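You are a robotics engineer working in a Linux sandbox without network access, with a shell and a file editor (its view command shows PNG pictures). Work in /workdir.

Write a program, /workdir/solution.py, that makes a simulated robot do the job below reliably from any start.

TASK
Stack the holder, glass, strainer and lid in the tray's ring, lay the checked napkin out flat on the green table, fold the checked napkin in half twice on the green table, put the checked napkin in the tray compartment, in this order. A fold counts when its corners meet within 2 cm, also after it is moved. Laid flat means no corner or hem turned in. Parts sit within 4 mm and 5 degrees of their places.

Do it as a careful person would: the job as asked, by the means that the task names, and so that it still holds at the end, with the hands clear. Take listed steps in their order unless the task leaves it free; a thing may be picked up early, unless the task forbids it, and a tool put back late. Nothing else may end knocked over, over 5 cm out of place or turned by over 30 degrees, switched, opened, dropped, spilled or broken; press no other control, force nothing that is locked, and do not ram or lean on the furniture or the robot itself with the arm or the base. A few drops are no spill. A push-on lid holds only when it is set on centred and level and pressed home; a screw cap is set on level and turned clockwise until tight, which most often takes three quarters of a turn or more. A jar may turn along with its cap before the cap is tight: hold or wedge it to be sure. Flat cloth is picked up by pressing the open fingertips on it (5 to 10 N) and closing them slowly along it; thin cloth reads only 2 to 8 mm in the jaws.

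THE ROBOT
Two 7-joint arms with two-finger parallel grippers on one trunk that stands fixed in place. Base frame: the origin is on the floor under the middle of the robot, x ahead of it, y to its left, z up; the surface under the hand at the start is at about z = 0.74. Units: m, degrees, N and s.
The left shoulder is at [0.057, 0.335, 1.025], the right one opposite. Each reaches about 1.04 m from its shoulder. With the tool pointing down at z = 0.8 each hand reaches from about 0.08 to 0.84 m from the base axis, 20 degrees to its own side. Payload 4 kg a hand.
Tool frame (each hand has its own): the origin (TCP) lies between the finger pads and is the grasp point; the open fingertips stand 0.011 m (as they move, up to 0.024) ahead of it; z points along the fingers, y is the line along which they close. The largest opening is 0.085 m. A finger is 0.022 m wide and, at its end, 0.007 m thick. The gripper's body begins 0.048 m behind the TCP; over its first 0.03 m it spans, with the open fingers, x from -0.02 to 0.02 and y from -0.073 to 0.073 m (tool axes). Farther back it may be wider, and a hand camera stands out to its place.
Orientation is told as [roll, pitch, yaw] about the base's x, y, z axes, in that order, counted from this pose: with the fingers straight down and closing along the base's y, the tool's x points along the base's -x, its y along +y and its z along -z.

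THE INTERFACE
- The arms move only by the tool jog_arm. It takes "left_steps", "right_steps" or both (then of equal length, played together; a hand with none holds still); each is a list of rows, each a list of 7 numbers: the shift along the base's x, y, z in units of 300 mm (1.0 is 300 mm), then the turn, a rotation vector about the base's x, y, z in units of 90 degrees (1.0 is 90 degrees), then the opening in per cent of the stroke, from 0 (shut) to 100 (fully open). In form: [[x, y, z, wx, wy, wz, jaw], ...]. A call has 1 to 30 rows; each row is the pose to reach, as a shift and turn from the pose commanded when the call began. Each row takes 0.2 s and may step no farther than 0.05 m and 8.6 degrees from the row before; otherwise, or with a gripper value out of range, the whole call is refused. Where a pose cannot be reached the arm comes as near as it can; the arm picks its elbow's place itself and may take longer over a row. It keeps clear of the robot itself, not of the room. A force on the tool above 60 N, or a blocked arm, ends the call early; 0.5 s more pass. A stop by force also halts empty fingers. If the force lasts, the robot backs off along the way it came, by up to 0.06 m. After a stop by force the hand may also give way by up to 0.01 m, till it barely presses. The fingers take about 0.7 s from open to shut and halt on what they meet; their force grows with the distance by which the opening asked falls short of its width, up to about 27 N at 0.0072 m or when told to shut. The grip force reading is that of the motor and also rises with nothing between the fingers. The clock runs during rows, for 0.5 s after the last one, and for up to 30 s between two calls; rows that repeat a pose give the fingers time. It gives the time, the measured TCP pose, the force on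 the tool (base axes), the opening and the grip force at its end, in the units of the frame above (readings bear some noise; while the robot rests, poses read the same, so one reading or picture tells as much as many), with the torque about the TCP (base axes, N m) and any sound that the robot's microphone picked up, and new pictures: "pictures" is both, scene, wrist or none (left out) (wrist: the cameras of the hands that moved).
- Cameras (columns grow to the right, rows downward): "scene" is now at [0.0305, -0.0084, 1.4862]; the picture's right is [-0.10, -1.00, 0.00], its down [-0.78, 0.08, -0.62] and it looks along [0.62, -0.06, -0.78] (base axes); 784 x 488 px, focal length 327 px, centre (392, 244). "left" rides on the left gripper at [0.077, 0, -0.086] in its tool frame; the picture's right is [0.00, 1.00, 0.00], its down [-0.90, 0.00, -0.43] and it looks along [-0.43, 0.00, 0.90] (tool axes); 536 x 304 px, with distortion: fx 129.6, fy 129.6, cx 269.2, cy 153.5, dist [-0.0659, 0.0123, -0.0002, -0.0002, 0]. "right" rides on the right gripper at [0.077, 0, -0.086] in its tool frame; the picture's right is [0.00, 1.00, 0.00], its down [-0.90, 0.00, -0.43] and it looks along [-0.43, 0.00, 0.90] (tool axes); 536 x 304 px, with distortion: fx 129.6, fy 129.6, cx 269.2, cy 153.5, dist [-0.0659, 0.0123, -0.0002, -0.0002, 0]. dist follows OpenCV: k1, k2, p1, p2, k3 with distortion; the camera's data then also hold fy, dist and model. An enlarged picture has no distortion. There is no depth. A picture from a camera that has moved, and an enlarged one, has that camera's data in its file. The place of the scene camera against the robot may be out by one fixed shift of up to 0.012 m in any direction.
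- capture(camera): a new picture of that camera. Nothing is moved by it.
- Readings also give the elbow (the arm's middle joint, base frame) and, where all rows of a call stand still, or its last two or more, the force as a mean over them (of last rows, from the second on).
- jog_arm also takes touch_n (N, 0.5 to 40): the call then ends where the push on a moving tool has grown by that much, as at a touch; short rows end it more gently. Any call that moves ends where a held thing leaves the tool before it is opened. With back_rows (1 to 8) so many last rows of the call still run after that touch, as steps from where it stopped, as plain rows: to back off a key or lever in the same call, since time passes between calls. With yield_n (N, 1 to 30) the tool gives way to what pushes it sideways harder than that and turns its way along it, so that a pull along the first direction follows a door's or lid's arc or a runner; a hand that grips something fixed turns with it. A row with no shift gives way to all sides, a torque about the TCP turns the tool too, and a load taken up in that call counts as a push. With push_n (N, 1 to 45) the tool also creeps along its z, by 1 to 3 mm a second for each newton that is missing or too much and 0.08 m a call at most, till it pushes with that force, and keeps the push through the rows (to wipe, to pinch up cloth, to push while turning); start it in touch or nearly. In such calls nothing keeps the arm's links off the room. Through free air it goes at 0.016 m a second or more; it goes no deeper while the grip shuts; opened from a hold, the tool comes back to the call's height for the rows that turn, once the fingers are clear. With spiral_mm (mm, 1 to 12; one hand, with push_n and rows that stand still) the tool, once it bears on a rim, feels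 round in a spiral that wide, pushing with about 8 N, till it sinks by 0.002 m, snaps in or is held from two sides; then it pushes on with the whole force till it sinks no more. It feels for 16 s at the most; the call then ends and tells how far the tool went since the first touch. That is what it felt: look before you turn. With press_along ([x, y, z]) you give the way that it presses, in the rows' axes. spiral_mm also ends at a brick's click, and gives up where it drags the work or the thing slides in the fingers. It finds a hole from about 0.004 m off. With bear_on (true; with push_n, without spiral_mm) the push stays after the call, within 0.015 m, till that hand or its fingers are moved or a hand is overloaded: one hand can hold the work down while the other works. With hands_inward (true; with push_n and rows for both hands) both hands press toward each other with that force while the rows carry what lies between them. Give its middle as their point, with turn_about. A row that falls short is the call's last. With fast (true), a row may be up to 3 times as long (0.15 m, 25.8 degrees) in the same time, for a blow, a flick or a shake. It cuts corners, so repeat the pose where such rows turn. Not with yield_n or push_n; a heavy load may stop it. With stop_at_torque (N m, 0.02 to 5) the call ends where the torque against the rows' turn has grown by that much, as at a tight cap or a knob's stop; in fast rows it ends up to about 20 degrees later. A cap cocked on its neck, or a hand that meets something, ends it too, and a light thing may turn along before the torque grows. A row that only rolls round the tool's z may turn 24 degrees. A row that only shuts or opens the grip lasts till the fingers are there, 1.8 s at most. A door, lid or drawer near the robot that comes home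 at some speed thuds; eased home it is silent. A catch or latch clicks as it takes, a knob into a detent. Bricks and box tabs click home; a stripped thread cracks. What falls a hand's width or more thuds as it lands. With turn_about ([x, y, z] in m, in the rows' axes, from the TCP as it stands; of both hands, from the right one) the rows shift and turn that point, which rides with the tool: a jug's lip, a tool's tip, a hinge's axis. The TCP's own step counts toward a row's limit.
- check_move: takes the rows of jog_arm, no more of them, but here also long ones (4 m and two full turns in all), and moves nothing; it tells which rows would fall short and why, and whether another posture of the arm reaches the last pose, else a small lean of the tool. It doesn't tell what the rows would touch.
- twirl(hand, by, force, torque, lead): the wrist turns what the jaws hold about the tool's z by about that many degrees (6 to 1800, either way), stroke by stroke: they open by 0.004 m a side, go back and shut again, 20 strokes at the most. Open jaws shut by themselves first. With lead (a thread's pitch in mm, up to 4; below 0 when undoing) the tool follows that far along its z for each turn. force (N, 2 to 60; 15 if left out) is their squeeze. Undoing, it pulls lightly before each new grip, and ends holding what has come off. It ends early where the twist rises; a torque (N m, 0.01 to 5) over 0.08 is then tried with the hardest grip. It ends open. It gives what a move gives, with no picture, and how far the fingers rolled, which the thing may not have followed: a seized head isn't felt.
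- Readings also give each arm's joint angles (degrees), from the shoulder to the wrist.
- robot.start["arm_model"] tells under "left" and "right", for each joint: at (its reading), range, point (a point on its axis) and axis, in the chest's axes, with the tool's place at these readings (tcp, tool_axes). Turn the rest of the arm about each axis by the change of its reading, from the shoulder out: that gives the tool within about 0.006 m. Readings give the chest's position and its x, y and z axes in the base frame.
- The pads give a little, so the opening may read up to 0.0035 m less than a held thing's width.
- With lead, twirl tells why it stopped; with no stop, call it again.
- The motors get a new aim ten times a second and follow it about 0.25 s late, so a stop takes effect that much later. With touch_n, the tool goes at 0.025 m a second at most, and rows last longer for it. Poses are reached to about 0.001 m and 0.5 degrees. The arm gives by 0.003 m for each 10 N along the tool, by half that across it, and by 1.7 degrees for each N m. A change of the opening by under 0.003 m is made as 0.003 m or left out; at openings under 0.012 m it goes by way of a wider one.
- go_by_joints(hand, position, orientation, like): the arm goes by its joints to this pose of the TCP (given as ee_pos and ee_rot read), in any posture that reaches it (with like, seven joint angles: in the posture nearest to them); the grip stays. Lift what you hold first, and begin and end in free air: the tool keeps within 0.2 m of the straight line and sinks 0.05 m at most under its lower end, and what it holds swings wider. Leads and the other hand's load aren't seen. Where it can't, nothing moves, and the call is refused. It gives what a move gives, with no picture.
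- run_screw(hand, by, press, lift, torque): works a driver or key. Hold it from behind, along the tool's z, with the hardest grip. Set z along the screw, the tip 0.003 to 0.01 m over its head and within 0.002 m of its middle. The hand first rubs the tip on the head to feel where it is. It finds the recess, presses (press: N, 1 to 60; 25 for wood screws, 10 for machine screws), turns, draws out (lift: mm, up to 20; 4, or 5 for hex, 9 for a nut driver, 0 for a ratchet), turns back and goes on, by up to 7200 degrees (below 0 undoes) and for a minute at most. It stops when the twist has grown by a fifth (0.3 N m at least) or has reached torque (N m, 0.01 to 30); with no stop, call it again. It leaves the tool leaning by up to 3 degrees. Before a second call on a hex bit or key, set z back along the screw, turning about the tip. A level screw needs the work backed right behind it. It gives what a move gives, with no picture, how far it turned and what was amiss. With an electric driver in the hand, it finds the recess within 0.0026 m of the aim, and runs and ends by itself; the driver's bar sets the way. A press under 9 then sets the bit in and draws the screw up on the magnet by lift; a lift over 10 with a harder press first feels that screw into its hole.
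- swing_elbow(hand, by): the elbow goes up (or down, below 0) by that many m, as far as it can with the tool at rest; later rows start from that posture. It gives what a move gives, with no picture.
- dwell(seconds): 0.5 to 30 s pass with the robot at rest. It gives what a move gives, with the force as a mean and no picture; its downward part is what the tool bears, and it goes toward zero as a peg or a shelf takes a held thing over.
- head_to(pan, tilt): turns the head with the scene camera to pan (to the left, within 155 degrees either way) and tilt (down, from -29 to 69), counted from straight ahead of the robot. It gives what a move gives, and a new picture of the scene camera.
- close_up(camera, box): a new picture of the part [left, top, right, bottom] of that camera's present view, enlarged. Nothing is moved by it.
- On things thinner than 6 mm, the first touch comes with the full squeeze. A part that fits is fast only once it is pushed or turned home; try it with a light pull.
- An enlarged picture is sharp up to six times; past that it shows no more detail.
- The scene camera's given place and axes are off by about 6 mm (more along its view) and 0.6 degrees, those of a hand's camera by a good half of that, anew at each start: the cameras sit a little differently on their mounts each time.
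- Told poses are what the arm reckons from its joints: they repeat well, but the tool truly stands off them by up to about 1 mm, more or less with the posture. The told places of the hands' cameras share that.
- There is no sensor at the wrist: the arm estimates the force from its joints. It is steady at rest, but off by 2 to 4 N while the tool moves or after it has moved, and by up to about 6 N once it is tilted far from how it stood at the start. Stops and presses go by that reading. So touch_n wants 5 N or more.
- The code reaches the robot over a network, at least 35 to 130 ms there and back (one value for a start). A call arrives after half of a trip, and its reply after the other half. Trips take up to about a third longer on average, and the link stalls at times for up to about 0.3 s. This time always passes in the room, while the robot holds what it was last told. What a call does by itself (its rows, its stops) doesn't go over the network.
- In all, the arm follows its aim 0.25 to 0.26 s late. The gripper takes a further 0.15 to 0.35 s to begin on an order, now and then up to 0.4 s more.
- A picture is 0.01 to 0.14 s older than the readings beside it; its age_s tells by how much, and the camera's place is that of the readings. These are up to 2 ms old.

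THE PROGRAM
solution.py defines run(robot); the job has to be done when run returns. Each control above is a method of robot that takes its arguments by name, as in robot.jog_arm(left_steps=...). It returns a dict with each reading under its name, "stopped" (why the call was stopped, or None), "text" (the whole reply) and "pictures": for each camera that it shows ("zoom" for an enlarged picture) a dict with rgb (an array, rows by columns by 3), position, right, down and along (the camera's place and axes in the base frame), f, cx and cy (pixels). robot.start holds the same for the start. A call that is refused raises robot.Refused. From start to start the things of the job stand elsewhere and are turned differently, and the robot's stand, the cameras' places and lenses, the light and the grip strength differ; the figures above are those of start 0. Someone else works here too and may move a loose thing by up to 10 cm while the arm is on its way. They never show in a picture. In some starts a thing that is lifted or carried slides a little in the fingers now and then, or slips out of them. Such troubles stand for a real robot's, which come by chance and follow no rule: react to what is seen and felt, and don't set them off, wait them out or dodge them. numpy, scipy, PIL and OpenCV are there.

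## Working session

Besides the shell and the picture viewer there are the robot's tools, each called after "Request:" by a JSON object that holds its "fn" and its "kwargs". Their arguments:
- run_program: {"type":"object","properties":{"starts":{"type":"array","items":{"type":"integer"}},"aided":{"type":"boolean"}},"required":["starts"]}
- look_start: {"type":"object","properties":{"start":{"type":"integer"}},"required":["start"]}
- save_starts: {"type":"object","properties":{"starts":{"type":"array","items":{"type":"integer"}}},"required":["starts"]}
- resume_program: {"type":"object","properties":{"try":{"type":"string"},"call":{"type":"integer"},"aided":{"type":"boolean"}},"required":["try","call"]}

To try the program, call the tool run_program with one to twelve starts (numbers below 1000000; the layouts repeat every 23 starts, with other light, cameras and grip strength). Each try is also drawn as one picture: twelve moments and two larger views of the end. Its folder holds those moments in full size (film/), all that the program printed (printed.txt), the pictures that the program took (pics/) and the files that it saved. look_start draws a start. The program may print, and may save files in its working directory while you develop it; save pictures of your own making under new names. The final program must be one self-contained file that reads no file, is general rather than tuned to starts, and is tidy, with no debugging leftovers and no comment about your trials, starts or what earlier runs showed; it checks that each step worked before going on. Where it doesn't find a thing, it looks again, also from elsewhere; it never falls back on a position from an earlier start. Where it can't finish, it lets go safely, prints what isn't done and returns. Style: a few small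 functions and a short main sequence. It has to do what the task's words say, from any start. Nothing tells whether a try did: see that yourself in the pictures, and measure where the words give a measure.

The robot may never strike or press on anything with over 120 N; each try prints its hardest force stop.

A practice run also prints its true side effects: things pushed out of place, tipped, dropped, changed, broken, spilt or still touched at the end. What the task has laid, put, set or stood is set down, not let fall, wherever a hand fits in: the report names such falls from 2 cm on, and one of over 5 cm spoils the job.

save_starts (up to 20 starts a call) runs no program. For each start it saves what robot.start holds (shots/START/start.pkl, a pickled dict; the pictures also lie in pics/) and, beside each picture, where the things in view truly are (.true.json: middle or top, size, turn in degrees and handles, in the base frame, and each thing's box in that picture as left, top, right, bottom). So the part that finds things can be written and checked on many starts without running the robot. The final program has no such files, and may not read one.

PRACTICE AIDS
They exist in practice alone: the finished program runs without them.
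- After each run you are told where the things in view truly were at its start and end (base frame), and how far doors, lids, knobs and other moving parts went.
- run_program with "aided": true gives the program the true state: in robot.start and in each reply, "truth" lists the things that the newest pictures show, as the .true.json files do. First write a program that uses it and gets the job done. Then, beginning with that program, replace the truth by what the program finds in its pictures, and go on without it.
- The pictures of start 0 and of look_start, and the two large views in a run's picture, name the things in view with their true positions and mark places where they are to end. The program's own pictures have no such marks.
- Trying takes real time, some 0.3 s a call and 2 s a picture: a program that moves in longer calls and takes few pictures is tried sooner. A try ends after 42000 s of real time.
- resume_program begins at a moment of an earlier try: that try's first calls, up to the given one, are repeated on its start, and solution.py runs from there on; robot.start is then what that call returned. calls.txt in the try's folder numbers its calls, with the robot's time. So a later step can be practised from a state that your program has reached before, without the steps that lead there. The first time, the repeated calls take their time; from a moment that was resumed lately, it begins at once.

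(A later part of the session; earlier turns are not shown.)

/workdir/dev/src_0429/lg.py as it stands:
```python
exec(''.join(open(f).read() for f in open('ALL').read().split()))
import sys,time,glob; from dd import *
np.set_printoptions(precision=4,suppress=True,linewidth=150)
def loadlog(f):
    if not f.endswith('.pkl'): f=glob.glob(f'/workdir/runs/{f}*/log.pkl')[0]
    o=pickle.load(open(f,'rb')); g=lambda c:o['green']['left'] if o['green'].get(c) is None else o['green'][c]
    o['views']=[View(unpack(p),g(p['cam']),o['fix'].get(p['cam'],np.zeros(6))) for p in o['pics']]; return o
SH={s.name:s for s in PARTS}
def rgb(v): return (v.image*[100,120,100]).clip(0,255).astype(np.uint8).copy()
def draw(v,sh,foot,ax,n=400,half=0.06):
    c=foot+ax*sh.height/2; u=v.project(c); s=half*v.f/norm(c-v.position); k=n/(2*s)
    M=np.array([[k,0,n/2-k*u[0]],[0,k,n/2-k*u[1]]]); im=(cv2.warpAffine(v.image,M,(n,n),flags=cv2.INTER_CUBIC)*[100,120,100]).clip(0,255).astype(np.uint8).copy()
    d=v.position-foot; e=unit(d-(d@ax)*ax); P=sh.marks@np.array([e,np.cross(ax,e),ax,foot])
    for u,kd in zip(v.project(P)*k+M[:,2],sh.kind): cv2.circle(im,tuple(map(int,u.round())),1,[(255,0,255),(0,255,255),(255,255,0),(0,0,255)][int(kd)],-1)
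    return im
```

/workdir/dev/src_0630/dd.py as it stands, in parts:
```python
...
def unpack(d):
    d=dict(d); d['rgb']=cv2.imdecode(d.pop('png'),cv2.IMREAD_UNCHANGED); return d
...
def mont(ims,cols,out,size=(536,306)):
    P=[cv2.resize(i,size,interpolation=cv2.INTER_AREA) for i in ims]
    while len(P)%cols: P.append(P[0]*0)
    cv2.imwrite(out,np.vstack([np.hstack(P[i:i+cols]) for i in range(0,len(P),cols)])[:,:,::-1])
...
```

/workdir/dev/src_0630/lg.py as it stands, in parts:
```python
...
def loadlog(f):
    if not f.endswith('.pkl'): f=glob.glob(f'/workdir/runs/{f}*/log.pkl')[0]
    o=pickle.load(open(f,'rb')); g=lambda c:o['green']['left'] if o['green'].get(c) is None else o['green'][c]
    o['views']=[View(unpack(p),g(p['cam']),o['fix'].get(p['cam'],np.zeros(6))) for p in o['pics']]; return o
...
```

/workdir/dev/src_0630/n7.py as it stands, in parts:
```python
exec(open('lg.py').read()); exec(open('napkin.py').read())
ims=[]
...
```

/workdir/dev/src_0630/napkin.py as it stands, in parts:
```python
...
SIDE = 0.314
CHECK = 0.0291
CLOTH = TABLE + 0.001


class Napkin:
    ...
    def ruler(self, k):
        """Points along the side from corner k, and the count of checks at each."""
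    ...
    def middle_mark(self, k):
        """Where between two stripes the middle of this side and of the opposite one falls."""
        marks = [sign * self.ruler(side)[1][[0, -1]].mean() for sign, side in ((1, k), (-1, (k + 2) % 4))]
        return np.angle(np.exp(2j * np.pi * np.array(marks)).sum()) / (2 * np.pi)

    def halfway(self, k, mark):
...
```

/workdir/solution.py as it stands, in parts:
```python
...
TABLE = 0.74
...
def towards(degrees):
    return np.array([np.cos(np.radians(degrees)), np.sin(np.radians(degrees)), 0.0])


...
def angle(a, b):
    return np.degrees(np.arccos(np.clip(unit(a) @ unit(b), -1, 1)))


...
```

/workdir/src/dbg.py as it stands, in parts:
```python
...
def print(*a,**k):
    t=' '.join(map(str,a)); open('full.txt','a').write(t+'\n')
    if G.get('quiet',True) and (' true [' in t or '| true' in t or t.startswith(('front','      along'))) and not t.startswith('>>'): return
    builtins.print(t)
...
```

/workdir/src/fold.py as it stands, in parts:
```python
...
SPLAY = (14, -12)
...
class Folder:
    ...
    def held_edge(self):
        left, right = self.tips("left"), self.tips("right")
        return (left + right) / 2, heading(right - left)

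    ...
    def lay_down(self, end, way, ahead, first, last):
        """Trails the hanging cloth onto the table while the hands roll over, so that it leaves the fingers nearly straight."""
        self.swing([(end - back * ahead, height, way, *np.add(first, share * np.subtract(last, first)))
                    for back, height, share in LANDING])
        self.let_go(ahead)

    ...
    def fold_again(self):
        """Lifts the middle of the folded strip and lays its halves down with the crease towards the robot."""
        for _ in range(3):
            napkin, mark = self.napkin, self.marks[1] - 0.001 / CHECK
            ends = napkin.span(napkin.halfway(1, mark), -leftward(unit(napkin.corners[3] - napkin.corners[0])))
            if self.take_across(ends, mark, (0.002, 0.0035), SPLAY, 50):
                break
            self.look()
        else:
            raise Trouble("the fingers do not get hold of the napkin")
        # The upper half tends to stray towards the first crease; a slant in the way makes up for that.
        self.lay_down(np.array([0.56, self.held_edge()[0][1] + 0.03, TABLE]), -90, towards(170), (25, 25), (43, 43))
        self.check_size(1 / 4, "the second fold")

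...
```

```bash
cd /workdir/src; cat dbg.py; cat xc.py xe.py main.py sheet.py mk.sh
```

```text
import pickle, time, traceback
def truth(r): return {t['name']:t for t in r.get('truth',[])}
def show(a,h,tag=''):
    l=a.state; print(f"{l['time_s']} {tag} {h} p={l[h+'_ee_pos']} r={l[h+'_ee_rot']} F={l[h+'_force']} w={l[h+'_gripper_width']} g={l[h+'_gripper_force']}")
def pack(pic):
    d={k:v for k,v in pic.items() if k!='rgb'}; d['png']=cv2.imencode('.png',pic['rgb'])[1]; return d
np.set_printoptions(precision=4,suppress=True,linewidth=170)
NAMES={'holder':'glass holder','glass':'tea glass','strainer':'tea strainer','lid':'strainer lid','ring':'tea tray'}
LOG={'pics':[],'notes':[]}; TRUTH={}; G={}
def now(): return G['arms'].state['time_s']
def spy(robot):
    orig=robot.close_up
    class R:
        def __getattr__(s,k): return getattr(robot,k)
        def close_up(s,**kw):
            r=orig(**kw); d=pack(r['pictures']['zoom']); d.update(cam=kw['camera'],box=kw['box'],truth=truth(r),t=now()); LOG['pics'].append(d); TRUTH.update(truth(r)); return r
        def jog_arm(s,**kw):
            r=robot.jog_arm(**kw)
            if r['stopped'] and 'touch_n' not in kw: print(r['time_s'],'  STOP',r['stopped'][:160])
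            for x in r['text'].split('\n'):
                if 'reach' in x or 'sound' in x.lower() or 'left the' in x: print(r['time_s'],'  !',x[:160])
            return r
        def swing_elbow(s,**kw):
            e=G['arms'].state[kw['hand']+'_elbow']; r=robot.swing_elbow(**kw); print(now(),'  elbow',kw['hand'],np.round(e,2),np.round(r[kw['hand']+'_elbow'],2)); return r
        def go_by_joints(s,**kw): print(now(),'  BY JOINTS',kw['hand']); return robot.go_by_joints(**kw)
    TRUTH.update(truth(robot.start)); LOG['truth0']=dict(TRUTH); LOG['start']={k:pack(v) for k,v in robot.start['pictures'].items()}
    return R()
def hook(owner,name,after=None,before=None):
    get,put=(owner.__getitem__,owner.__setitem__) if isinstance(owner,dict) else (lambda k:getattr(owner,k),lambda k,v:setattr(owner,k,v))
    f=get(name)
    def g(*a,**k):
        if before: before(*a,**k)
        r=f(*a,**k)
        if after:
            try: after(r,*a,**k)
            except Exception: traceback.print_exc()
        return r
    put(name,g)
def note(tag,part,ref=None):
    t=TRUTH.get(NAMES[part.shape.name])
    LOG['notes'].append(dict(tag=tag,name=part.shape.name,n=len(LOG['pics']),foot=part.foot,axis=part.axis,truth=t,pose=G['arms'].pose('left'),ref=ref))
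    print(f"{now()} {tag} {part.shape.name} mid {part.middle} tilt {angle(part.axis,UP):.1f} sc {part.score:.2f}",'' if part.handle is None else 'h %.0f'%heading(part.handle),'' if ref is None else f'off {np.round((part.foot-ref)*1000,1)}','| true',t and (t.get('centre'),t.get('tilt'),t.get('yaw')))
def dump():
    LOG.update(fix=G['eyes'].fix,green=G['eyes'].green)
    if 'f' in G: LOG.update(tray=G['f'].tray,marks=G['f'].marks)
    pickle.dump(LOG,open('log.pkl','wb'))
def corners():
    t=TRUTH.get('checked napkin')
    if not t: return None,''
    c=np.array(t['own_corners']); return c,f"true {c.tolist()} sides {np.round(norm(c-np.roll(c,-1,0))*1000)} diag {np.round(norm(c[:2]-c[2:])*1000)} top {t['top_z']} open {t['lies_open']}"
def seen(n,f):
    c,txt=corners(); LOG['notes'].append(dict(tag='look',name='napkin',n=len(LOG['pics']),corners=n.corners,truth=TRUTH.get('checked napkin')))
    e='' if c is None or n.share<0.53 else np.round([(q-c[norm(c-q).argmin()])[:2]*1000 for q in n.corners]).astype(int).tolist()
    print(f"{now()} look {txt}\n      seen {np.round(n.corners[:,:2],3).tolist() if c is None or n.share<0.53 else ''} share {n.share:.3f} err {e} checks {[round(float(np.ptp(n.ruler(k)[1])),2) for k in range(4)]} sharp {[round(float(n.sharpness(k))*1000,1) for k in range(4)]}")
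def peek(f,tag):
    f.eyes.look('scene',f.middle+[0,0.05,0.04],0.25); c,txt=corners()
    LOG['notes'].append(dict(tag=tag,name='napkin',n=len(LOG['pics']),corners=None,truth=TRUTH.get('checked napkin'))); print(now(),tag,txt); return c
def pinched(r,f,holds,*a,**k):
    A=f.arms; hs=list(holds); way=unit(holds['right'][0]-holds['left'][0]) if len(hs)==2 else towards(-90)
    print(now(),'pinch',r,[(A.width(h),A.state[h+'_gripper_force'],A.state[h+'_force'][2]) for h in hs],'drift',[round(float((f.tips(h)-holds[h][0])@leftward(way))*1000,1) for h in hs])
    c=peek(f,'pinched')
    if c is not None: print('      along',np.round((c-f.tips('left'))@leftward(way)*1000).tolist())
    if len(hs)==1: rel('scooped')
def rel(tag):
    c,_=corners()
    if c is None: return
    d=lambda a,b:np.round((c[a]-c[b])*1000).astype(int).tolist()
    print(f'>> {tag}: c3-c0 {d(3,0)} c2-c1 {d(2,1)} c1-c0 {d(1,0)} c2-c0 {d(2,0)} max {round(max(norm(a-b) for a in c for b in c)*1000)}')
def sighted(r,f,ends,mark,*a):
    print(now(),'sight',mark,'shift',None if r is None else [np.round((a-b)[:2]*1000,1).tolist() for a,b in zip(r,ends)],'ends',None if r is None else np.round(r,4)[:,:2].tolist())
    if r is not None and norm(r[0]-r[1])<0.2:
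        v=G['view']; w=unit(r[0]-r[1]); hem=f.marks[0]-5.34
        s=[way_to_mark(v,r[1]+0.045*w,w,sg*leftward(w),hem+0.045/CHECK) for sg in (1,-1)]; print('      stagger',np.round(np.array(s)*1000,1))
def swung(r,f,stations,**k):
    if k.get('pull') and len(stations)>1: peek(f,'hang'); rel('hang'); print('      grips',[(f.arms.width(h),f.arms.state[h+'_gripper_force']) for h in HANDS])
def watch(arms,tray):
    st=Sighting(Shape('s',[(34,0),(34,132)],[(1,1)],(1,1),[(0,1)]*3,clear=True),on_tray(tray,RING_PLACE),UP); rows=arms.rows
    def spied(paths,step,swing):
        r=rows(paths,step,swing)
        for h in r:
            g=min(st.gap(hand_points(p,a,j/100*STROKE)) for p,a,j in r[h])
            if g<0.028: print(f'{now()}   NEAR stack {h} {g:.3f}')
        return r
    arms.rows=spied
def hooks():
    g=globals()
    hook(Arms,'__init__',lambda r,a,*_:G.update(arms=a)); hook(Eyes,'__init__',lambda r,e,*_:G.update(eyes=e))
    hook(Eyes,'look',lambda r,*a:G.update(view=r))
    hook(g,'survey',lambda r,a,e:print(now(),'tray',r,{k:np.round(v*1000,1).tolist() for k,v in e.fix.items()},(TRUTH.get('tea tray') or {}).get('centre')))
    hook(g,'fit_tray',lambda r,v,k=None:G.setdefault('trays',[]).append(r and np.round(r[0]*[1000,1000,1],1).tolist()))
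    hook(Stacker,'build',lambda r,s:print('trays',G['trays']))
    hook(g,'measure',lambda r,p,*a:note('measure',r,p.foot)); hook(g,'spot',lambda r,*a:note('spot',r))
    hook(Stacker,'pick',lambda r,s,p,h,a:show(s.arms,'left',('picked' if r else 'MISSED')+(' top' if h is p.shape.hold else ' WAIST')))
    hook(Stacker,'lower',lambda r,s,p:show(s.arms,'left','lowered' if r else 'NOT HOME'))
    hook(Stacker,'seated',lambda r,s,sh,*a:print(now(),'seated',sh.name,r,'real',round(time.time()-G['t0'])))
    hook(Folder,'__init__',lambda r,f,a,e,t:(G.update(f=f),watch(a,t),print('front',f.front,'left',f.left)))
    hook(Folder,'look',seen); hook(Folder,'pinch',pinched); hook(Folder,'sight',sighted); hook(Folder,'swing',swung)
    hook(Folder,'press_on',lambda r,*a:r or print(now(),'MOVED'))
    for k in ('lay_flat','fold_once','fold_again','put_away'): hook(Folder,k,lambda r,f,k=k:(print(now(),'==',k,'done; real',round(time.time()-G['t0'])),k=='lay_flat' or rel(k)))
def resume(robot,run):
    import glob
    o=pickle.load(open(glob.glob(f'/workdir/runs/{run}*/log.pkl')[0],'rb'))
    st=dict(robot.dwell(seconds=0.5)); st['pictures']={c:robot.capture(camera=c)['pictures'][c] for c in CAMERAS}
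    robot.start=st; arms=Arms(robot); eyes=Eyes(robot,arms); eyes.fix=o['fix']; eyes.green=o['green']
    return arms,eyes,o
job=run
def run(robot):
    G['t0']=time.time(); robot=spy(robot); hooks()
    try: dev(robot)
    except Trouble as e: print('TROUBLE',e)
    finally: dump(); print('real',time.time()-G['t0'])
def dev(robot): job(robot)
def folder(robot,run,look=True):
    arms,eyes,o=resume(robot,run); sb=Folder.stand_back; Folder.stand_back=lambda s:None
    tf=table_front; globals()['table_front']=lambda v,t:round((t[0]-0.205)/0.025)*0.025-0.002
    f=Folder(arms,eyes,o['tray']); Folder.stand_back=sb; f.marks=o['marks']
    if look: f.look()
    return f

import builtins
def print(*a,**k):
    t=' '.join(map(str,a)); open('full.txt','a').write(t+'\n')
    if G.get('quiet',True) and (' true [' in t or '| true' in t or t.startswith(('front','      along'))) and not t.startswith('>>'): return
    builtins.print(t)
def variant():
    import glob
    done=''.join(open(p).read() for p in glob.glob('/workdir/runs/0[3-9]*/printed.txt')+glob.glob('/workdir/runs/[1-9]*/printed.txt'))
    for k,v in V.items():
        if f'VARIANT {k} ' not in done: print('VARIANT',k,v); return v
    raise Trouble('no variant left')
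def stage(f,tag,wrist=False):
    peek(f,tag); c,_=corners(); L,R=f.tips('left'),f.tips('right'); w=unit(level(R-L)); n=leftward(w)
    if c is None: return
    d=lambda a,b:np.round(np.array([(c[a]-c[b])@w,(c[a]-c[b])@n,c[a][2]-c[b][2]])*1000).astype(int).tolist()
    lean=[[round(float(np.degrees(np.arcsin(f.arms.pose(h)[1][:,2]@u)))) for u in (w,n)] for h in HANDS]
    print(f">> {tag}: c3-c0 {d(3,0)} c2-c1 {d(2,1)} back {np.round((L-c)@n*1000).astype(int).tolist()} z {np.round((c[:,2]-TABLE)*1000).astype(int).tolist()} lean {lean}")
    if wrist:
        for h in HANDS: f.eyes.look(h)
def dev(robot):
    arms=Arms(robot); eyes=Eyes(robot,arms); st=Stacker(arms,eyes,survey(arms,eyes)); st.find_ring(); st.rise()
    f=Folder(arms,eyes,st.tray); f.lay_flat(); f.fold_once(); f.fold_again(); f.put_away()
V={'m1':dict(yaw=(12,0),inset=(0.005,0)),'m2':dict(dx=(-0.003,0.004)),'m3':dict(inset=(0.012,0))}
def dev(robot):
    v=variant(); f=folder(robot,'074_start138'); rel('fold1'); pinch=f.pinch
    def p2(holds,jaw,*a):
        if len(holds)==2: holds={h:(p+[dx,sg*i,0],turn(UP,y)@ax) for (h,(p,ax)),dx,y,i,sg in zip(holds.items(),v.get('dx',(0,0)),v.get('yaw',(0,0)),v.get('inset',(0,0)),(-1,1))}
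        return pinch(holds,jaw,*a)
    f.pinch=p2
    f.fold_again()


# ---------------------------------------------------------------- the job

def let_go_safely(arms):
    """Sets down whatever the hands hold and lifts them clear."""
    holding = [h for h in HANDS if arms.jaw[h] < 1 and arms.width(h) > 0.0008]
    with suppress(Slipped):
        arms.go({h: [(level(arms.pose(h)[0]) + UP * (TABLE + 0.03),)] for h in holding}, step=0.005, touch_n=6)
    arms.go({h: [(None, None, min(100, 100 * (arms.width(h) + 0.02) / STROKE))] for h in holding})
    arms.go({h: [(arms.pose(h)[0] + UP * max(0, 0.96 - arms.pose(h)[0][2]),)] for h in HANDS})


def steps(arms, eyes):
    """Does the job, pausing after each of its steps."""
    stacker = Stacker(arms, eyes, survey(arms, eyes))
    yield stacker.build()
    folder = Folder(arms, eyes, stacker.tray)
    yield folder.lay_flat()
    yield folder.fold_once()
    yield folder.fold_again()
    yield folder.put_away()
    yield stacker.check()


def run(robot):
    arms = Arms(robot)
    left_to_do = ["the stack", "laying the napkin flat", "the first fold", "the second fold", "putting the napkin away",
                  "the last check of the stack"]
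    try:
        for _ in steps(arms, Eyes(robot, arms)):
            left_to_do.pop(0)
        print("The job is done.")
    except (Trouble, robot.Refused) as trouble:
        print(f"Stopped: {trouble}. Not done: {', '.join(left_to_do)}.")
        let_go_safely(arms)
exec(open('lg.py').read())
def sheet(runs,t0=0,t1=1e9,cols=3,size=(520,325),crop=0.12,cams=CAMERAS):
    ims=[]
    for r in runs:
        P=loadlog(r)['pics']; last=None
        for p in P:
            if t0<p['t']<t1 and p['cam'] in cams and (p['cam'],p['t'])!=last:
                im=unpack(p)['rgb']; h,w=im.shape[:2]; last=p['cam'],p['t']
                if p['cam']=='scene': im=im[int(h*crop):int(h*(1-crop)),int(w*crop):int(w*(1-crop))]
                im=cv2.resize(im,size,interpolation=cv2.INTER_AREA); cv2.putText(im,f"{r} {p['t']}",(5,18),0,0.6,(255,255,255),2); ims.append(im)
    mont(ims,cols,'/tmp/a.png',size); print(len(ims))
def shots(r,ts,crop=0.1,size=(480,400)):
    o=loadlog(r); out=[]
    for p in o['pics']:
        if any(abs(p['t']-t)<0.35 for t in ts):
            im=unpack(p)['rgb']; h,w=im.shape[:2]; im=cv2.resize(im[int(h*crop):int(h*(1-crop)),int(w*crop):int(w*(1-crop))],size,interpolation=cv2.INTER_AREA); cv2.putText(im,f"{r} {p['cam']} {p['t']}",(5,18),0,0.6,(255,255,255),2); out.append(im)
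    return out
#!/bin/sh
cd /workdir/src; cat "$@" > ../solution.py; python3 -c "import ast;ast.parse(open('/workdir/solution.py').read())"
```

```bash
cd /workdir/src; python3 - <<'EOF'
import re
s=open('napkin.py').read()
s=s.replace('''CHECK = 0.0291
''','''CHECK = 0.0291
OFF_MIDDLE = 0.19
''')
s=s.replace('''        """Where between two stripes the middle of this side and of the opposite one falls."""
        marks = [sign * self.ruler(side)[1][[0, -1]].mean() for sign, side in ((1, k), (-1, (k + 2) % 4))]
        return np.angle(np.exp(2j * np.pi * np.array(marks)).sum()) / (2 * np.pi)
''','''        """Where the middle of this side and of the opposite one falls: a little before or behind a stripe."""
        marks = [sign * self.ruler(side)[1][[0, -1]].mean() for sign, side in ((1, k), (-1, (k + 2) % 4))]
        return np.copysign(OFF_MIDDLE, np.sin(2 * np.pi * np.array(marks)).sum())
''')
open('napkin.py','w').write(s)
s=open('fold.py').read()
s=s.replace("napkin, mark = self.napkin, self.marks[1] - 0.001 / CHECK","napkin, mark = self.napkin, self.marks[1]")
s=s.replace("(0.002, 0.0035), SPLAY, 50)","(0.007, 0.0035), SPLAY, 50)")
s=s.replace('''        # The upper half tends to stray towards the first crease; a slant in the way makes up for that.
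        self.lay_down(np.array([0.56, self.held_edge()[0][1] + 0.03, TABLE]), -90, towards(170), (25, 25), (43, 43))
''','''        self.lay_down(np.array([0.56, self.held_edge()[0][1], TABLE]), -90, towards(180), (25, 25), (43, 43))
''')
open('fold.py','w').write(s)
EOF
./mk.sh $(cat ALL) dbg.py xc.py; grep -n "marks" ../solution.py
```

```text
559:        marks = [(r, h, a, 0.175 * max(r, 22), 0) for r, h in circles for a in range(5, 360, 10)]
560:        marks += [(r, h, a, 0, 5) for low, high in walls for a in (-88, 88)
562:        marks += [(*cue, a, 0, 0) for a in range(0, 360, 20)]
563:        r, h, a, around, upward = np.array(marks, float).T
565:        self.marks = np.float32([r * cos / 1000, r * sin / 1000, h / 1000, np.ones_like(r)]).T
581:        rays = np.float32(unit(eyes[:, None] - self.marks[:, :3]))
582:        steps = 4000 * (self.marks[:, None, :3] + rays[:, :, None] * np.arange(0.0005, 0.07, 0.0005, dtype=np.float32)[:, None])
586:        length *= np.where(self.marks[:, 0] < 0, np.minimum(1, np.abs(rays[..., 2]) / 0.3), 1)
653:    """How well the shape's edges and colour match the picture, for many poses at once, by every so many marks."""
657:    p, t = shape.marks[::every] @ frame, shape.tangents[::every] @ frame
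1194:        marks = [sign * self.ruler(side)[1][[0, -1]].mean() for sign, side in ((1, k), (-1, (k + 2) % 4))]
1195:        return np.copysign(OFF_MIDDLE, np.sin(2 * np.pi * np.array(marks)).sum())
1338:        self.napkin = self.marks = self.pitches = None
1405:                self.marks = self.napkin.middle_mark(1), self.napkin.middle_mark(0)
1499:            mark = self.marks[0] - 0.0025 / CHECK
1515:            napkin, mark = self.napkin, self.marks[1]
1648:    if 'f' in G: LOG.update(tray=G['f'].tray,marks=G['f'].marks)
1675:        v=G['view']; w=unit(r[0]-r[1]); hem=f.marks[0]-5.34
1719:    f=Folder(arms,eyes,o['tray']); Folder.stand_back=sb; f.marks=o['marks']
```

Request:
{"fn": "run_program", "kwargs": {"starts": [139,42,36], "aided": true}}

```text
start 139: the program ran to its end; ended at 156 s after 103 calls; force stops 0; side effects: none; picture: runs/080_start139/film.png
truly, at the start (base frame, m): glass holder middle [0.712, 0.372, 0.774], turned 6.0 degrees; tea glass middle [0.578, 0.415, 0.795], turned -13.0 degrees; tea strainer middle [0.47, 0.384, 0.783], turned -90.0 degrees; strainer lid middle [0.389, 0.403, 0.766], turned 74.0 degrees; checked napkin middle [0.562, -0.107, 0.751], its own corners [[0.485, 0.031, 0.741], [0.366, -0.135, 0.741], [0.649, -0.214, 0.741], [0.757, -0.072, 0.741]], 57% lying open; green table top [0.665, 0.11, 0.74], turned -90.0 degrees; tray compartment top [0.478, 0.195, 0.746], turned -90.0 degrees; narrow board middle [0.525, 0.384, 0.746], turned -90.0 degrees; tea tray middle [0.53, 0.195, 0.75], turned -90.0 degrees
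truly, at the end (base frame, m): glass holder middle [0.712, 0.372, 0.774], turned 6.0 degrees; tea glass middle [0.578, 0.415, 0.795], turned -13.0 degrees; tea strainer middle [0.47, 0.386, 0.783], turned -90.0 degrees; strainer lid middle [0.389, 0.403, 0.766], turned 74.0 degrees; checked napkin middle [0.472, 0.189, 0.753], its own corners [[0.412, 0.104, 0.747], [0.406, 0.116, 0.751], [0.412, 0.097, 0.75], [0.415, 0.1, 0.748]], 27% lying open; green table top [0.665, 0.11, 0.74], turned -90.0 degrees; tray compartment top [0.478, 0.195, 0.746], turned -90.0 degrees; narrow board middle [0.525, 0.384, 0.746], turned -90.0 degrees; tea tray middle [0.53, 0.195, 0.75], turned -90.0 degrees
8.7 tray [ 0.5297  0.196  -0.0076] {'scene': [-2.7, -4.4, -14.6, 3.0, -0.0, -17.4], 'left': [-2.9, -1.1, -1.0, 2.0, -1.3, -0.9], 'right': [-2.0, 0.2, -5.1, 1.6, 1.1, -2.6]} [0.53, 0.195, 0.75]
20.7   elbow right [0.14 0.03 1.22] [ 0.12 -0.24  1.43]
37.1   elbow right [ 0.32 -0.22  1.34] [ 0.32 -0.28  1.35]
60.3 == lay_flat done; real 483
64.7 sight -0.2759106529209622 shift [[1.0, 0.1], [-0.1, 1.6]] ends [[0.5156, 0.0315], [0.5063, -0.2781]]
78.2 pinch True [(0.0019, 23.2, 2.0), (0.0019, 23.3, -1.1)] drift [0.8, 0.2]
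>> hang: c3-c0 [19, -6, -5] c2-c1 [-1, -3, 2] c1-c0 [-21, -316, -11] c2-c0 [-22, -319, -9] max 320
      grips [(0.0019, 23.8), (0.0019, 24.1)]
95.1 == fold_once done; real 707
>> fold_once: c3-c0 [1, -4, 0] c2-c1 [2, 1, 0] c1-c0 [318, -8, 1] c2-c0 [320, -7, 1] max 320
98.2   elbow right [ 0.23 -0.29  1.41] [ 0.23 -0.29  1.41]
100.4 sight -0.19 shift [[3.9, 2.2], [1.2, 1.1]] ends [[0.4879, -0.1696], [0.487, -0.3299]]
      stagger [-13.1  14.1]
114.5 pinch True [(0.0017, 24.4, -0.8), (0.0024, 23.9, 2.7)] drift [0.9, 0.4]
>> hang: c3-c0 [6, 0, -4] c2-c1 [-2, -7, -4] c1-c0 [42, -5, 0] c2-c0 [40, -12, -4] max 42
      grips [(0.0017, 23.4), (0.0024, 23.9)]
127.6 == fold_again done; real 954
>> fold_again: c3-c0 [5, -1, 1] c2-c1 [6, -2, -1] c1-c0 [5, -5, 4] c2-c0 [11, -7, 3] max 13
140.3   STOP stopped in row 2 (left hand): the held thing left the tool; the commanded pose is now the measured one
140.3   ! stopped in row 2 (left hand): the held thing left the tool; the commanded pose is now the measured one
141.7 pinch True [(0.0019, 23.5, -0.8)] drift [13.2]
>> scooped: c3-c0 [6, -1, 1] c2-c1 [13, 2, -1] c1-c0 [-3, -8, 4] c2-c0 [10, -6, 3] max 13
155.8 == put_away done; real 1170
>> put_away: c3-c0 [3, -4, 1] c2-c1 [6, -19, -1] c1-c0 [-6, 12, 4] c2-c0 [0, -7, 3] max 20
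real 1169.6690287590027

start 42: the program ran to its end; ended at 160 s after 101 calls; force stops 0; side effects: none; picture: runs/080_start42/film.png
truly, at the start (base frame, m): glass holder middle [0.664, 0.335, 0.781], turned 131.0 degrees; tea glass middle [0.563, 0.297, 0.795], turned -87.0 degrees; tea strainer middle [0.461, 0.325, 0.783], turned -157.0 degrees; strainer lid middle [0.36, 0.316, 0.764], turned 38.0 degrees; checked napkin middle [0.518, -0.161, 0.752], its own corners [[0.428, -0.058, 0.74], [0.327, -0.21, 0.741], [0.616, -0.256, 0.741], [0.708, -0.104, 0.741]], 56% lying open; green table top [0.665, 0.01, 0.74], turned -90.0 degrees; tray compartment top [0.478, 0.095, 0.746], turned -90.0 degrees; narrow board middle [0.535, 0.295, 0.746], turned -87.0 degrees; tea tray middle [0.53, 0.095, 0.75], turned -90.0 degrees
truly, at the end (base frame, m): glass holder middle [0.664, 0.335, 0.781], turned 131.0 degrees; tea glass middle [0.563, 0.297, 0.795], turned -87.0 degrees; tea strainer middle [0.461, 0.325, 0.783], turned -157.0 degrees; strainer lid middle [0.36, 0.316, 0.764], turned 38.0 degrees; checked napkin middle [0.478, 0.1, 0.749], its own corners [[0.408, 0.02, 0.747], [0.413, 0.018, 0.753], [0.417, 0.021, 0.75], [0.406, 0.016, 0.748]], 27% lying open; green table top [0.665, 0.01, 0.74], turned -90.0 degrees; tray compartment top [0.477, 0.095, 0.746], turned -90.0 degrees; narrow board middle [0.535, 0.295, 0.746], turned -87.0 degrees; tea tray middle [0.53, 0.095, 0.75], turned -90.0 degrees
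8.7 tray [0.5301 0.0956 0.0237] {'scene': [8.3, 0.0, -7.3, 4.5, -5.3, -2.8], 'left': [1.7, 2.1, -0.4, 0.3, 1.7, 4.0], 'right': [0.9, -3.3, -5.2, 2.6, -2.3, 7.3]} [0.53, 0.095, 0.75]
53.6 == lay_flat done; real 474
57.0 sight -0.2759106529209622 shift [[1.5, 1.6], [-1.1, 0.8]] ends [[0.5191, -0.0651], [0.5048, -0.3779]]
81.5 pinch True [(0.002, 37.9, 6.9), (0.002, 37.7, 5.2)] drift [1.6, 0.5]
>> hang: c3-c0 [1, 1, -4] c2-c1 [6, 5, -2] c1-c0 [-30, -313, 2] c2-c0 [-24, -308, 0] max 316
      grips [(0.002, 37.8), (0.002, 37.7)]
98.8 == fold_once done; real 779
>> fold_once: c3-c0 [-3, -4, -1] c2-c1 [-3, 1, -3] c1-c0 [316, -9, 3] c2-c0 [313, -8, 0] max 319
101.1   elbow right [ 0.23 -0.28  1.4 ] [ 0.23 -0.31  1.41]
103.7 sight -0.19 shift [[1.1, 2.6], [-0.0, 0.1]] ends [[0.4909, -0.1739], [0.4895, -0.3338]]
      stagger [13.8 12.7]
118.2 pinch True [(0.0024, 37.8, -0.9), (0.0029, 37.9, 0.7)] drift [1.5, 2.1]
>> hang: c3-c0 [-1, -9, -4] c2-c1 [1, 4, -2] c1-c0 [16, -4, -1] c2-c0 [17, 0, -3] max 20
      grips [(0.0024, 37.5), (0.0029, 37.9)]
130.9 == fold_again done; real 1021
>> fold_again: c3-c0 [7, -2, 1] c2-c1 [-1, 6, -2] c1-c0 [9, -1, 5] c2-c0 [8, 5, 3] max 10
146.2 pinch True [(0.0024, 37.8, 3.5)] drift [12.2]
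>> scooped: c3-c0 [7, -2, 1] c2-c1 [-1, 6, -2] c1-c0 [5, 1, 5] c2-c0 [4, 7, 3] max 10
159.5 == put_away done; real 1225
>> put_away: c3-c0 [-2, -4, 1] c2-c1 [4, 3, -3] c1-c0 [5, -2, 6] c2-c0 [9, 1, 3] max 12
real 1225.007478237152

start 36: the program ran to its end; ended at 170 s after 102 calls; force stops 0; side effects: none; picture: runs/080_start36/film.png
truly, at the start (base frame, m): glass holder middle [0.77, 0.455, 0.781], turned 69.0 degrees; tea glass middle [0.665, 0.453, 0.795], turned -23.0 degrees; tea strainer middle [0.564, 0.425, 0.783], turned 158.0 degrees; strainer lid middle [0.464, 0.401, 0.766], turned 140.0 degrees; checked napkin middle [0.675, -0.157, 0.751], its own corners [[0.626, -0.03, 0.74], [0.479, -0.138, 0.741], [0.734, -0.281, 0.741], [0.873, -0.17, 0.741]], 57% lying open; green table top [0.765, 0.11, 0.74], turned -90.0 degrees; tray compartment top [0.578, 0.195, 0.746], turned -90.0 degrees; narrow board middle [0.628, 0.409, 0.746], turned -86.0 degrees; tea tray middle [0.63, 0.195, 0.75], turned -90.0 degrees
truly, at the end (base frame, m): glass holder middle [0.77, 0.455, 0.781], turned 69.0 degrees; tea glass middle [0.665, 0.453, 0.795], turned -23.0 degrees; tea strainer middle [0.564, 0.425, 0.783], turned 158.0 degrees; strainer lid middle [0.464, 0.401, 0.766], turned 140.0 degrees; checked napkin middle [0.571, 0.19, 0.749], its own corners [[0.49, 0.119, 0.747], [0.502, 0.12, 0.752], [0.504, 0.105, 0.75], [0.494, 0.108, 0.747]], 27% lying open; green table top [0.765, 0.11, 0.74], turned -90.0 degrees; tray compartment top [0.578, 0.195, 0.746], turned -90.0 degrees; narrow board middle [0.628, 0.409, 0.746], turned -86.0 degrees; tea tray middle [0.63, 0.195, 0.75], turned -90.0 degrees
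9.1 tray [0.6292 0.1959 0.0269] {'scene': [4.3, 7.7, -14.4, 0.6, 9.6, -0.6], 'left': [-0.7, 1.7, 0.9, -1.0, -0.8, -4.7], 'right': [-3.8, 3.7, 6.1, -0.1, 1.8, 3.2]} [0.63, 0.195, 0.75]
22.8   elbow right [ 0.21 -0.22  1.4 ] [ 0.22 -0.24  1.41]
65.0 == lay_flat done; real 529
69.5 sight -0.2759106529209622 shift [[0.8, 1.2], [1.1, 0.7]] ends [[0.6155, 0.0341], [0.6102, -0.2764]]
85.2 pinch True [(0.002, 43.9, 5.0), (0.002, 44.1, 3.9)] drift [1.6, 0.0]
>> hang: c3-c0 [0, -3, 0] c2-c1 [6, 1, -2] c1-c0 [-24, -313, 0] c2-c0 [-18, -312, -2] max 314
      grips [(0.002, 44.0), (0.002, 43.8)]
103.2 == fold_once done; real 743
>> fold_once: c3-c0 [1, -1, 0] c2-c1 [3, -1, -2] c1-c0 [316, -9, 3] c2-c0 [319, -10, 1] max 319
106.6   elbow right [ 0.3  -0.3   1.37] [ 0.3  -0.3   1.37]
109.5 sight -0.19 shift [[2.1, 4.1], [0.7, 0.9]] ends [[0.5918, -0.1736], [0.5867, -0.3347]]
      stagger [-14.3 -13.4]
124.7 pinch True [(0.0016, 43.6, -0.5), (0.0023, 43.9, 1.8)] drift [0.4, 0.0]
>> hang: c3-c0 [6, -13, -2] c2-c1 [1, -7, -5] c1-c0 [26, 6, 0] c2-c0 [27, -1, -5] max 28
      grips [(0.0016, 43.9), (0.0023, 43.7)]
139.1 == fold_again done; real 997
>> fold_again: c3-c0 [9, 0, 0] c2-c1 [3, -2, -1] c1-c0 [13, 6, 4] c2-c0 [16, 4, 3] max 17
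155.0 pinch True [(0.0016, 43.7, 4.4)] drift [14.8]
>> scooped: c3-c0 [10, 1, 0] c2-c1 [7, -1, 0] c1-c0 [8, 6, 3] c2-c0 [15, 5, 3] max 16
169.9 == put_away done; real 1200
>> put_away: c3-c0 [4, -11, 0] c2-c1 [2, -15, -2] c1-c0 [12, 1, 5] c2-c0 [14, -14, 3] max 20
real 1199.8440358638763
```

```bash
cd /workdir/src; python3 - <<'EOF'
exec(open('sheet.py').read())
ims=[]
for r in ['080_start139','080_start42','080_start36']:
    P=[p for p in loadlog(r)['pics']]
    sc=[p for p in P if p['t']>125]
    print(r,[(p['cam'],p['t']) for p in sc])
    sel=[p for p in sc if p['cam']=='left'][-1:]+[p for p in sc if p['cam']=='scene'][-2:]
    for p in sel:
        im=unpack(p)['rgb']; h,w=im.shape[:2]
        if p['cam']=='scene': im=im[int(h*.15):int(h*.85),int(w*.15):int(w*.85)]
        im=cv2.resize(im,(560,420),interpolation=cv2.INTER_AREA); cv2.putText(im,f"{r} {p['t']}",(5,18),0,0.6,(255,255,255),2); ims.append(im)
mont(ims,3,'/tmp/a.png',(560,420))
EOF
```

```text
080_start139 [('scene', 127.6), ('left', 134.7), ('scene', 135.7), ('scene', 141.7), ('scene', 155.8)]
080_start42 [('scene', 130.9), ('left', 139.2), ('scene', 140.0), ('scene', 146.2), ('scene', 159.5)]
080_start36 [('scene', 127.0), ('scene', 139.1), ('left', 146.9), ('scene', 148.8), ('scene', 155.0), ('scene', 169.9)]
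```

View /tmp/a.png

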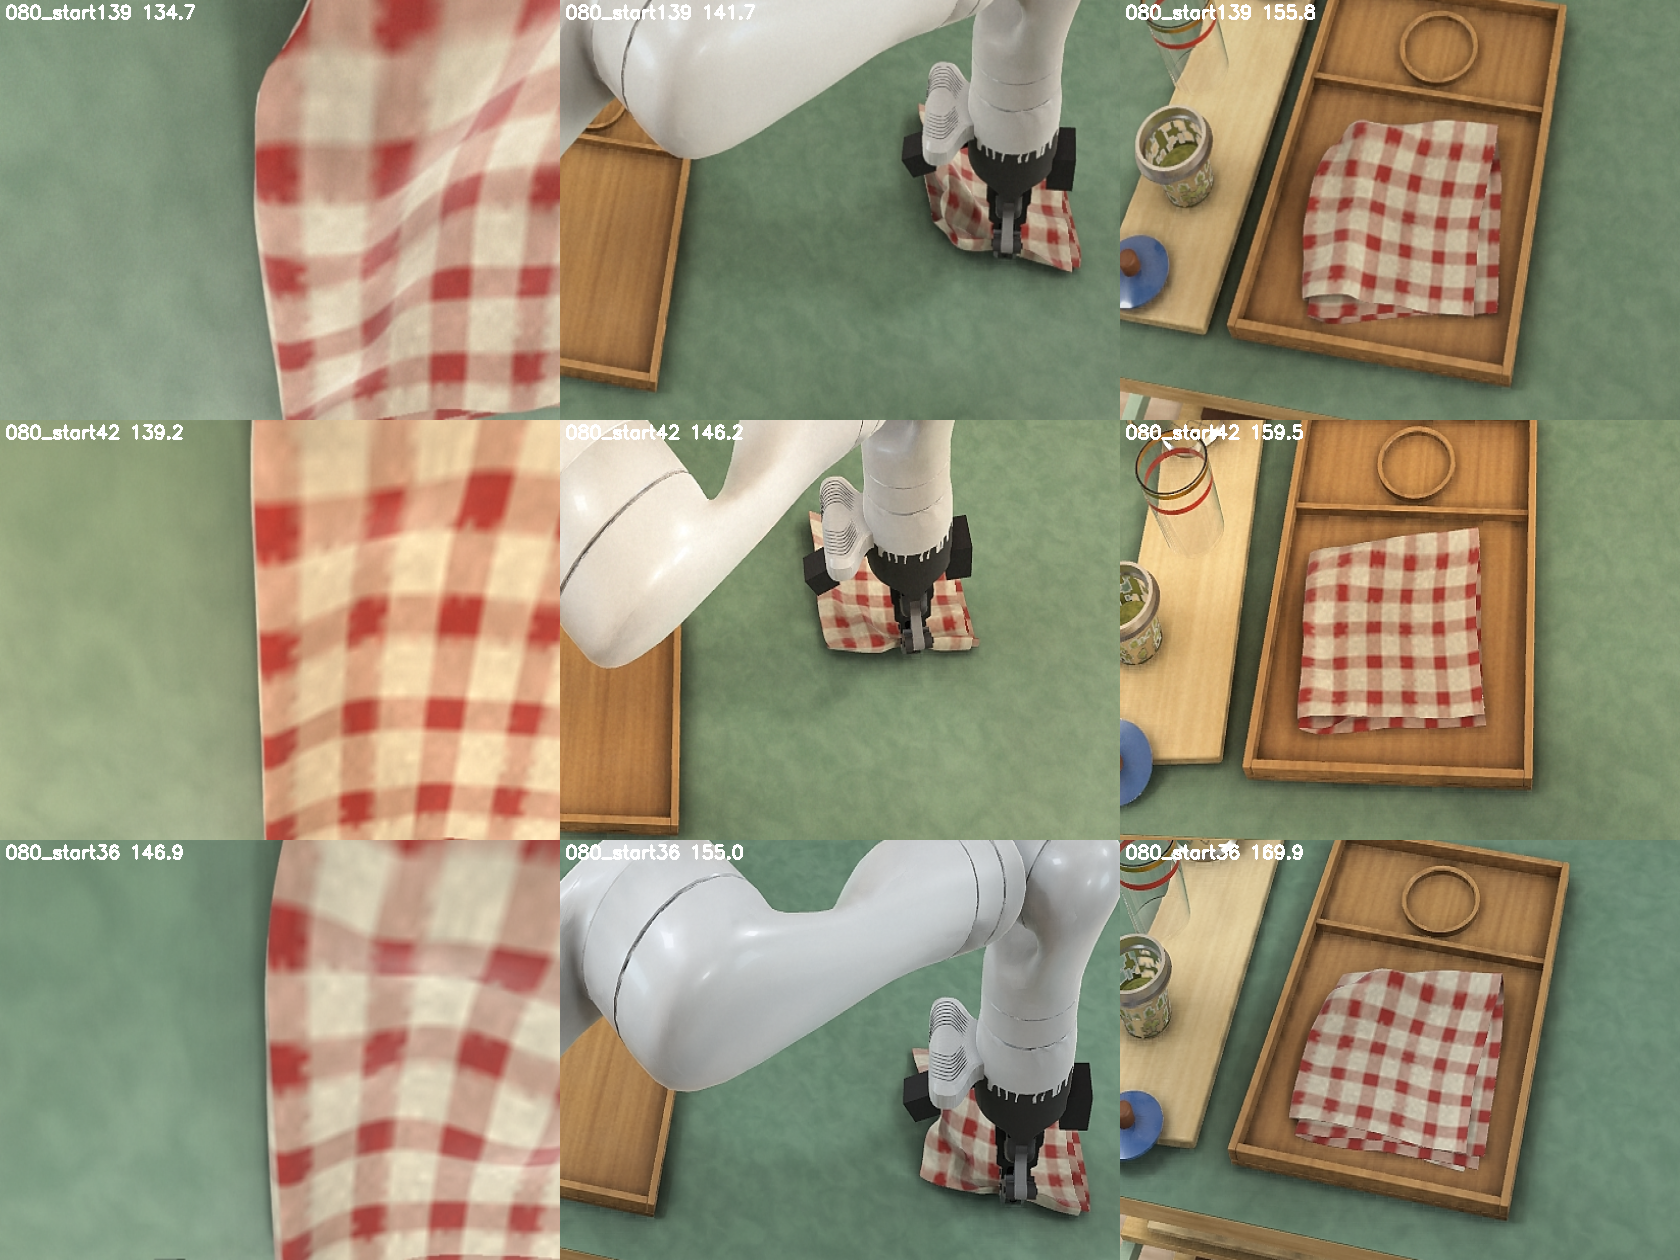

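```bash
cd /workdir/runs; for d in 059* 061* 067* 073* 074* 075* 076* 077* 078* 079*; do echo "## $d"; grep -E "pinch |>> (hang|fold_again|scooped|put_away)" $d/printed.txt | tail -6 | cut -c1-130; done; nproc; uptime
```

```text
## 059_start70
128.3 pinch True [(0.0034, 10.5, 7.7), (0.0034, 29.7, 9.1)] drift [1.9, 0.3]
>> hang: c3-c0 [2, 3, -4] c2-c1 [3, 11, -5] c1-c0 [10, 2, 2] c2-c0 [13, 13, -3] max 19
>> fold_again: c3-c0 [10, 4, 0] c2-c1 [0, 7, 0] c1-c0 [10, 0, 3] c2-c0 [10, 7, 3] max 13
157.4 pinch True [(0.003, 29.7, 7.2)] drift [13.1]
>> scooped: c3-c0 [9, 5, 0] c2-c1 [0, 7, -1] c1-c0 [5, 2, 4] c2-c0 [5, 9, 3] max 11
>> put_away: c3-c0 [3, -3, 0] c2-c1 [4, 3, -2] c1-c0 [6, -1, 4] c2-c0 [10, 2, 2] max 10
## 061_start92
>> hang: c3-c0 [11, -2, -7] c2-c1 [1, -1, 2] c1-c0 [-32, -313, -10] c2-c0 [-31, -314, -8] max 316
95.6 pinch True [(0.0024, 45.1, 5.8), (0.0027, 45.3, 3.9)] drift [0.1, 0.7]
>> hang: c3-c0 [0, 1, -3] c2-c1 [-8, 13, -7] c1-c0 [34, -2, 5] c2-c0 [26, 11, -2] max 35
>> fold_again: c3-c0 [4, -2, 1] c2-c1 [1, 11, 0] c1-c0 [11, -1, 3] c2-c0 [12, 10, 3] max 16
123.2 pinch True [(0.0024, 45.0, 4.0)] drift [11.9]
>> scooped: c3-c0 [3, -1, 1] c2-c1 [1, 11, 0] c1-c0 [7, 3, 3] c2-c0 [8, 14, 3] max 16
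## 061_start94
>> hang: c3-c0 [19, 0, 3] c2-c1 [0, -1, 0] c1-c0 [-26, -310, -9] c2-c0 [-26, -311, -9] max 314
100.7 pinch True [(0.0023, 31.9, 2.7), (0.0044, 19.4, 6.0)] drift [1.4, 1.5]
>> hang: c3-c0 [0, -4, -6] c2-c1 [-1, 9, -4] c1-c0 [31, -5, -1] c2-c0 [30, 4, -5] max 31
>> fold_again: c3-c0 [15, 1, 0] c2-c1 [1, 7, -1] c1-c0 [19, 3, 3] c2-c0 [20, 10, 2] max 22
128.2 pinch True [(0.0029, 32.1, 3.7)] drift [13.6]
>> scooped: c3-c0 [14, 2, 0] c2-c1 [0, 7, -2] c1-c0 [15, 4, 4] c2-c0 [15, 11, 2] max 19
## 067_start108
277.6 pinch True [(0.0024, 8.6, 4.9), (0.002, 28.9, 5.9)] drift [-0.0, 0.5]
>> hang: c3-c0 [13, -4, -2] c2-c1 [0, -4, 2] c1-c0 [-20, -311, -12] c2-c0 [-20, -315, -10] max 316
311.1 pinch True [(0.0056, 4.6, 5.9), (0.002, 28.4, 5.8)] drift [0.7, 0.6]
>> hang: c3-c0 [-31, 87, -31] c2-c1 [-3, 70, -38] c1-c0 [19, 4, 7] c2-c0 [16, 74, -31] max 104
## 067_start48
244.4 pinch True [(0.0037, 5.1, 6.5), (0.0039, 10.5, 5.3)] drift [0.2, 1.6]
>> hang: c3-c0 [1, -1, -10] c2-c1 [0, 12, -4] c1-c0 [15, -1, -4] c2-c0 [15, 11, -8] max 20
>> fold_again: c3-c0 [15, 7, 0] c2-c1 [2, 13, 1] c1-c0 [14, 5, 2] c2-c0 [16, 18, 3] max 24
271.1 pinch True [(0.0028, 38.5, 3.3)] drift [14.3]
>> scooped: c3-c0 [15, 7, 0] c2-c1 [1, 13, 1] c1-c0 [12, 5, 2] c2-c0 [13, 18, 3] max 22
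>> put_away: c3-c0 [6, -7, 0] c2-c1 [10, 2, 0] c1-c0 [9, -6, 3] c2-c0 [19, -4, 3] max 20
## 073_start108
313.1 pinch True [(0.002, 28.8, 9.0), (0.0028, 29.2, 5.4)] drift [1.3, 0.4]
>> hang: c3-c0 [1, -1, -2] c2-c1 [-6, 4, -3] c1-c0 [37, 12, 4] c2-c0 [31, 16, 1] max 39
>> fold_again: c3-c0 [6, 0, 2] c2-c1 [1, 5, -4] c1-c0 [5, 12, 7] c2-c0 [6, 17, 3] max 18
341.1 pinch True [(0.0032, 28.3, 4.0)] drift [13.0]
>> scooped: c3-c0 [6, 1, 2] c2-c1 [1, 4, -2] c1-c0 [4, 13, 6] c2-c0 [5, 17, 4] max 18
>> put_away: c3-c0 [1, -1, 1] c2-c1 [3, 0, -3] c1-c0 [16, 1, 5] c2-c0 [19, 1, 2] max 19
## 074_start117
90.8 pinch True [(0.0025, 36.1, 7.2), (0.0031, 35.7, 8.1)] drift [0.5, 1.4]
>> hang: c3-c0 [2, -3, -8] c2-c1 [3, 9, -5] c1-c0 [19, -3, -1] c2-c0 [22, 6, -6] max 24
>> fold_again: c3-c0 [12, 3, 0] c2-c1 [1, 4, -2] c1-c0 [11, 2, 4] c2-c0 [12, 6, 2] max 14
117.1 pinch True [(0.0028, 35.6, 3.5)] drift [12.8]
>> scooped: c3-c0 [12, 2, 0] c2-c1 [0, 4, -1] c1-c0 [8, 3, 4] c2-c0 [8, 7, 3] max 12
>> put_away: c3-c0 [3, -5, 0] c2-c1 [2, 2, -2] c1-c0 [7, -4, 4] c2-c0 [9, -2, 2] max 9
## 074_start138
75.7 pinch True [(0.0019, 34.3, 5.8), (0.0024, 8.7, 5.1)] drift [0.1, 1.4]
>> hang: c3-c0 [-1, -3, -4] c2-c1 [-2, -3, 4] c1-c0 [-29, -314, -9] c2-c0 [-31, -317, -5] max 319
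111.2 pinch True [(0.0065, 5.4, 4.5), (0.0031, 33.8, 2.9)] drift [-0.7, 0.7]
## 074_start139
75.0 pinch True [(0.0019, 23.8, 2.8), (0.0031, 6.4, 3.1)] drift [-1.0, 0.4]
>> hang: c3-c0 [8, -6, -5] c2-c1 [-1, -3, -1] c1-c0 [-21, -315, -8] c2-c0 [-22, -318, -9] max 319
## 075_start138
>> hang: c3-c0 [1, 1, -2] c2-c1 [-7, 10, -4] c1-c0 [31, 0, 2] c2-c0 [24, 10, -2] max 31
144.0 pinch True [(0.0029, 34.0, 4.6)] drift [13.6]
>> scooped: c3-c0 [2, 1, 0] c2-c1 [-1, 3, -1] c1-c0 [3, 9, 4] c2-c0 [2, 12, 3] max 13
## 076_start138
>> hang: c3-c0 [1, 2, -2] c2-c1 [-7, 9, -5] c1-c0 [36, 1, 3] c2-c0 [29, 10, -2] max 36
141.5 pinch True [(0.0029, 34.0, 4.6)] drift [13.7]
>> scooped: c3-c0 [1, 3, 0] c2-c1 [-1, 4, -1] c1-c0 [3, 10, 5] c2-c0 [2, 14, 4] max 15
>> put_away: c3-c0 [4, -1, 0] c2-c1 [3, 3, -1] c1-c0 [14, -2, 4] c2-c0 [17, 1, 3] max 17
## 077_start138
128.0 pinch True [(0.0029, 34.6, 0.7), (0.0048, 7.6, 3.4)] drift [3.5, 0.7]
>> hang: c3-c0 [1, 6, -3] c2-c1 [2, 5, -5] c1-c0 [11, 10, 1] c2-c0 [13, 15, -4] max 20
>> fold_again: c3-c0 [6, 5, 0] c2-c1 [1, 5, 0] c1-c0 [8, 7, 3] c2-c0 [9, 12, 3] max 15
## 078_start138
111.4 pinch True [(0.0019, 33.8, 3.1), (0.0029, 33.8, -0.5)] drift [0.5, 0.6]
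>> hang: c3-c0 [0, -6, -3] c2-c1 [2, 4, -6] c1-c0 [6, -31, 3] c2-c0 [8, -27, -3] max 32
>> fold_again: c3-c0 [9, 6, 0] c2-c1 [9, 9, 0] c1-c0 [10, -27, 0] c2-c0 [19, -18, 0] max 33
## 079_start138
112.2 pinch True [(0.0024, 33.8, 2.2), (0.0024, 34.0, 5.1)] drift [-0.2, 1.3]
>> hang: c3-c0 [4, 1, -3] c2-c1 [5, -6, -9] c1-c0 [20, -7, 6] c2-c0 [25, -13, -3] max 28
>> fold_again: c3-c0 [6, 1, 0] c2-c1 [9, -3, 0] c1-c0 [6, -7, 3] c2-c0 [15, -10, 3] max 18
2
 10:28:28 up  7:46,  0 users,  load average: 0.06, 0.01, 0.00
```

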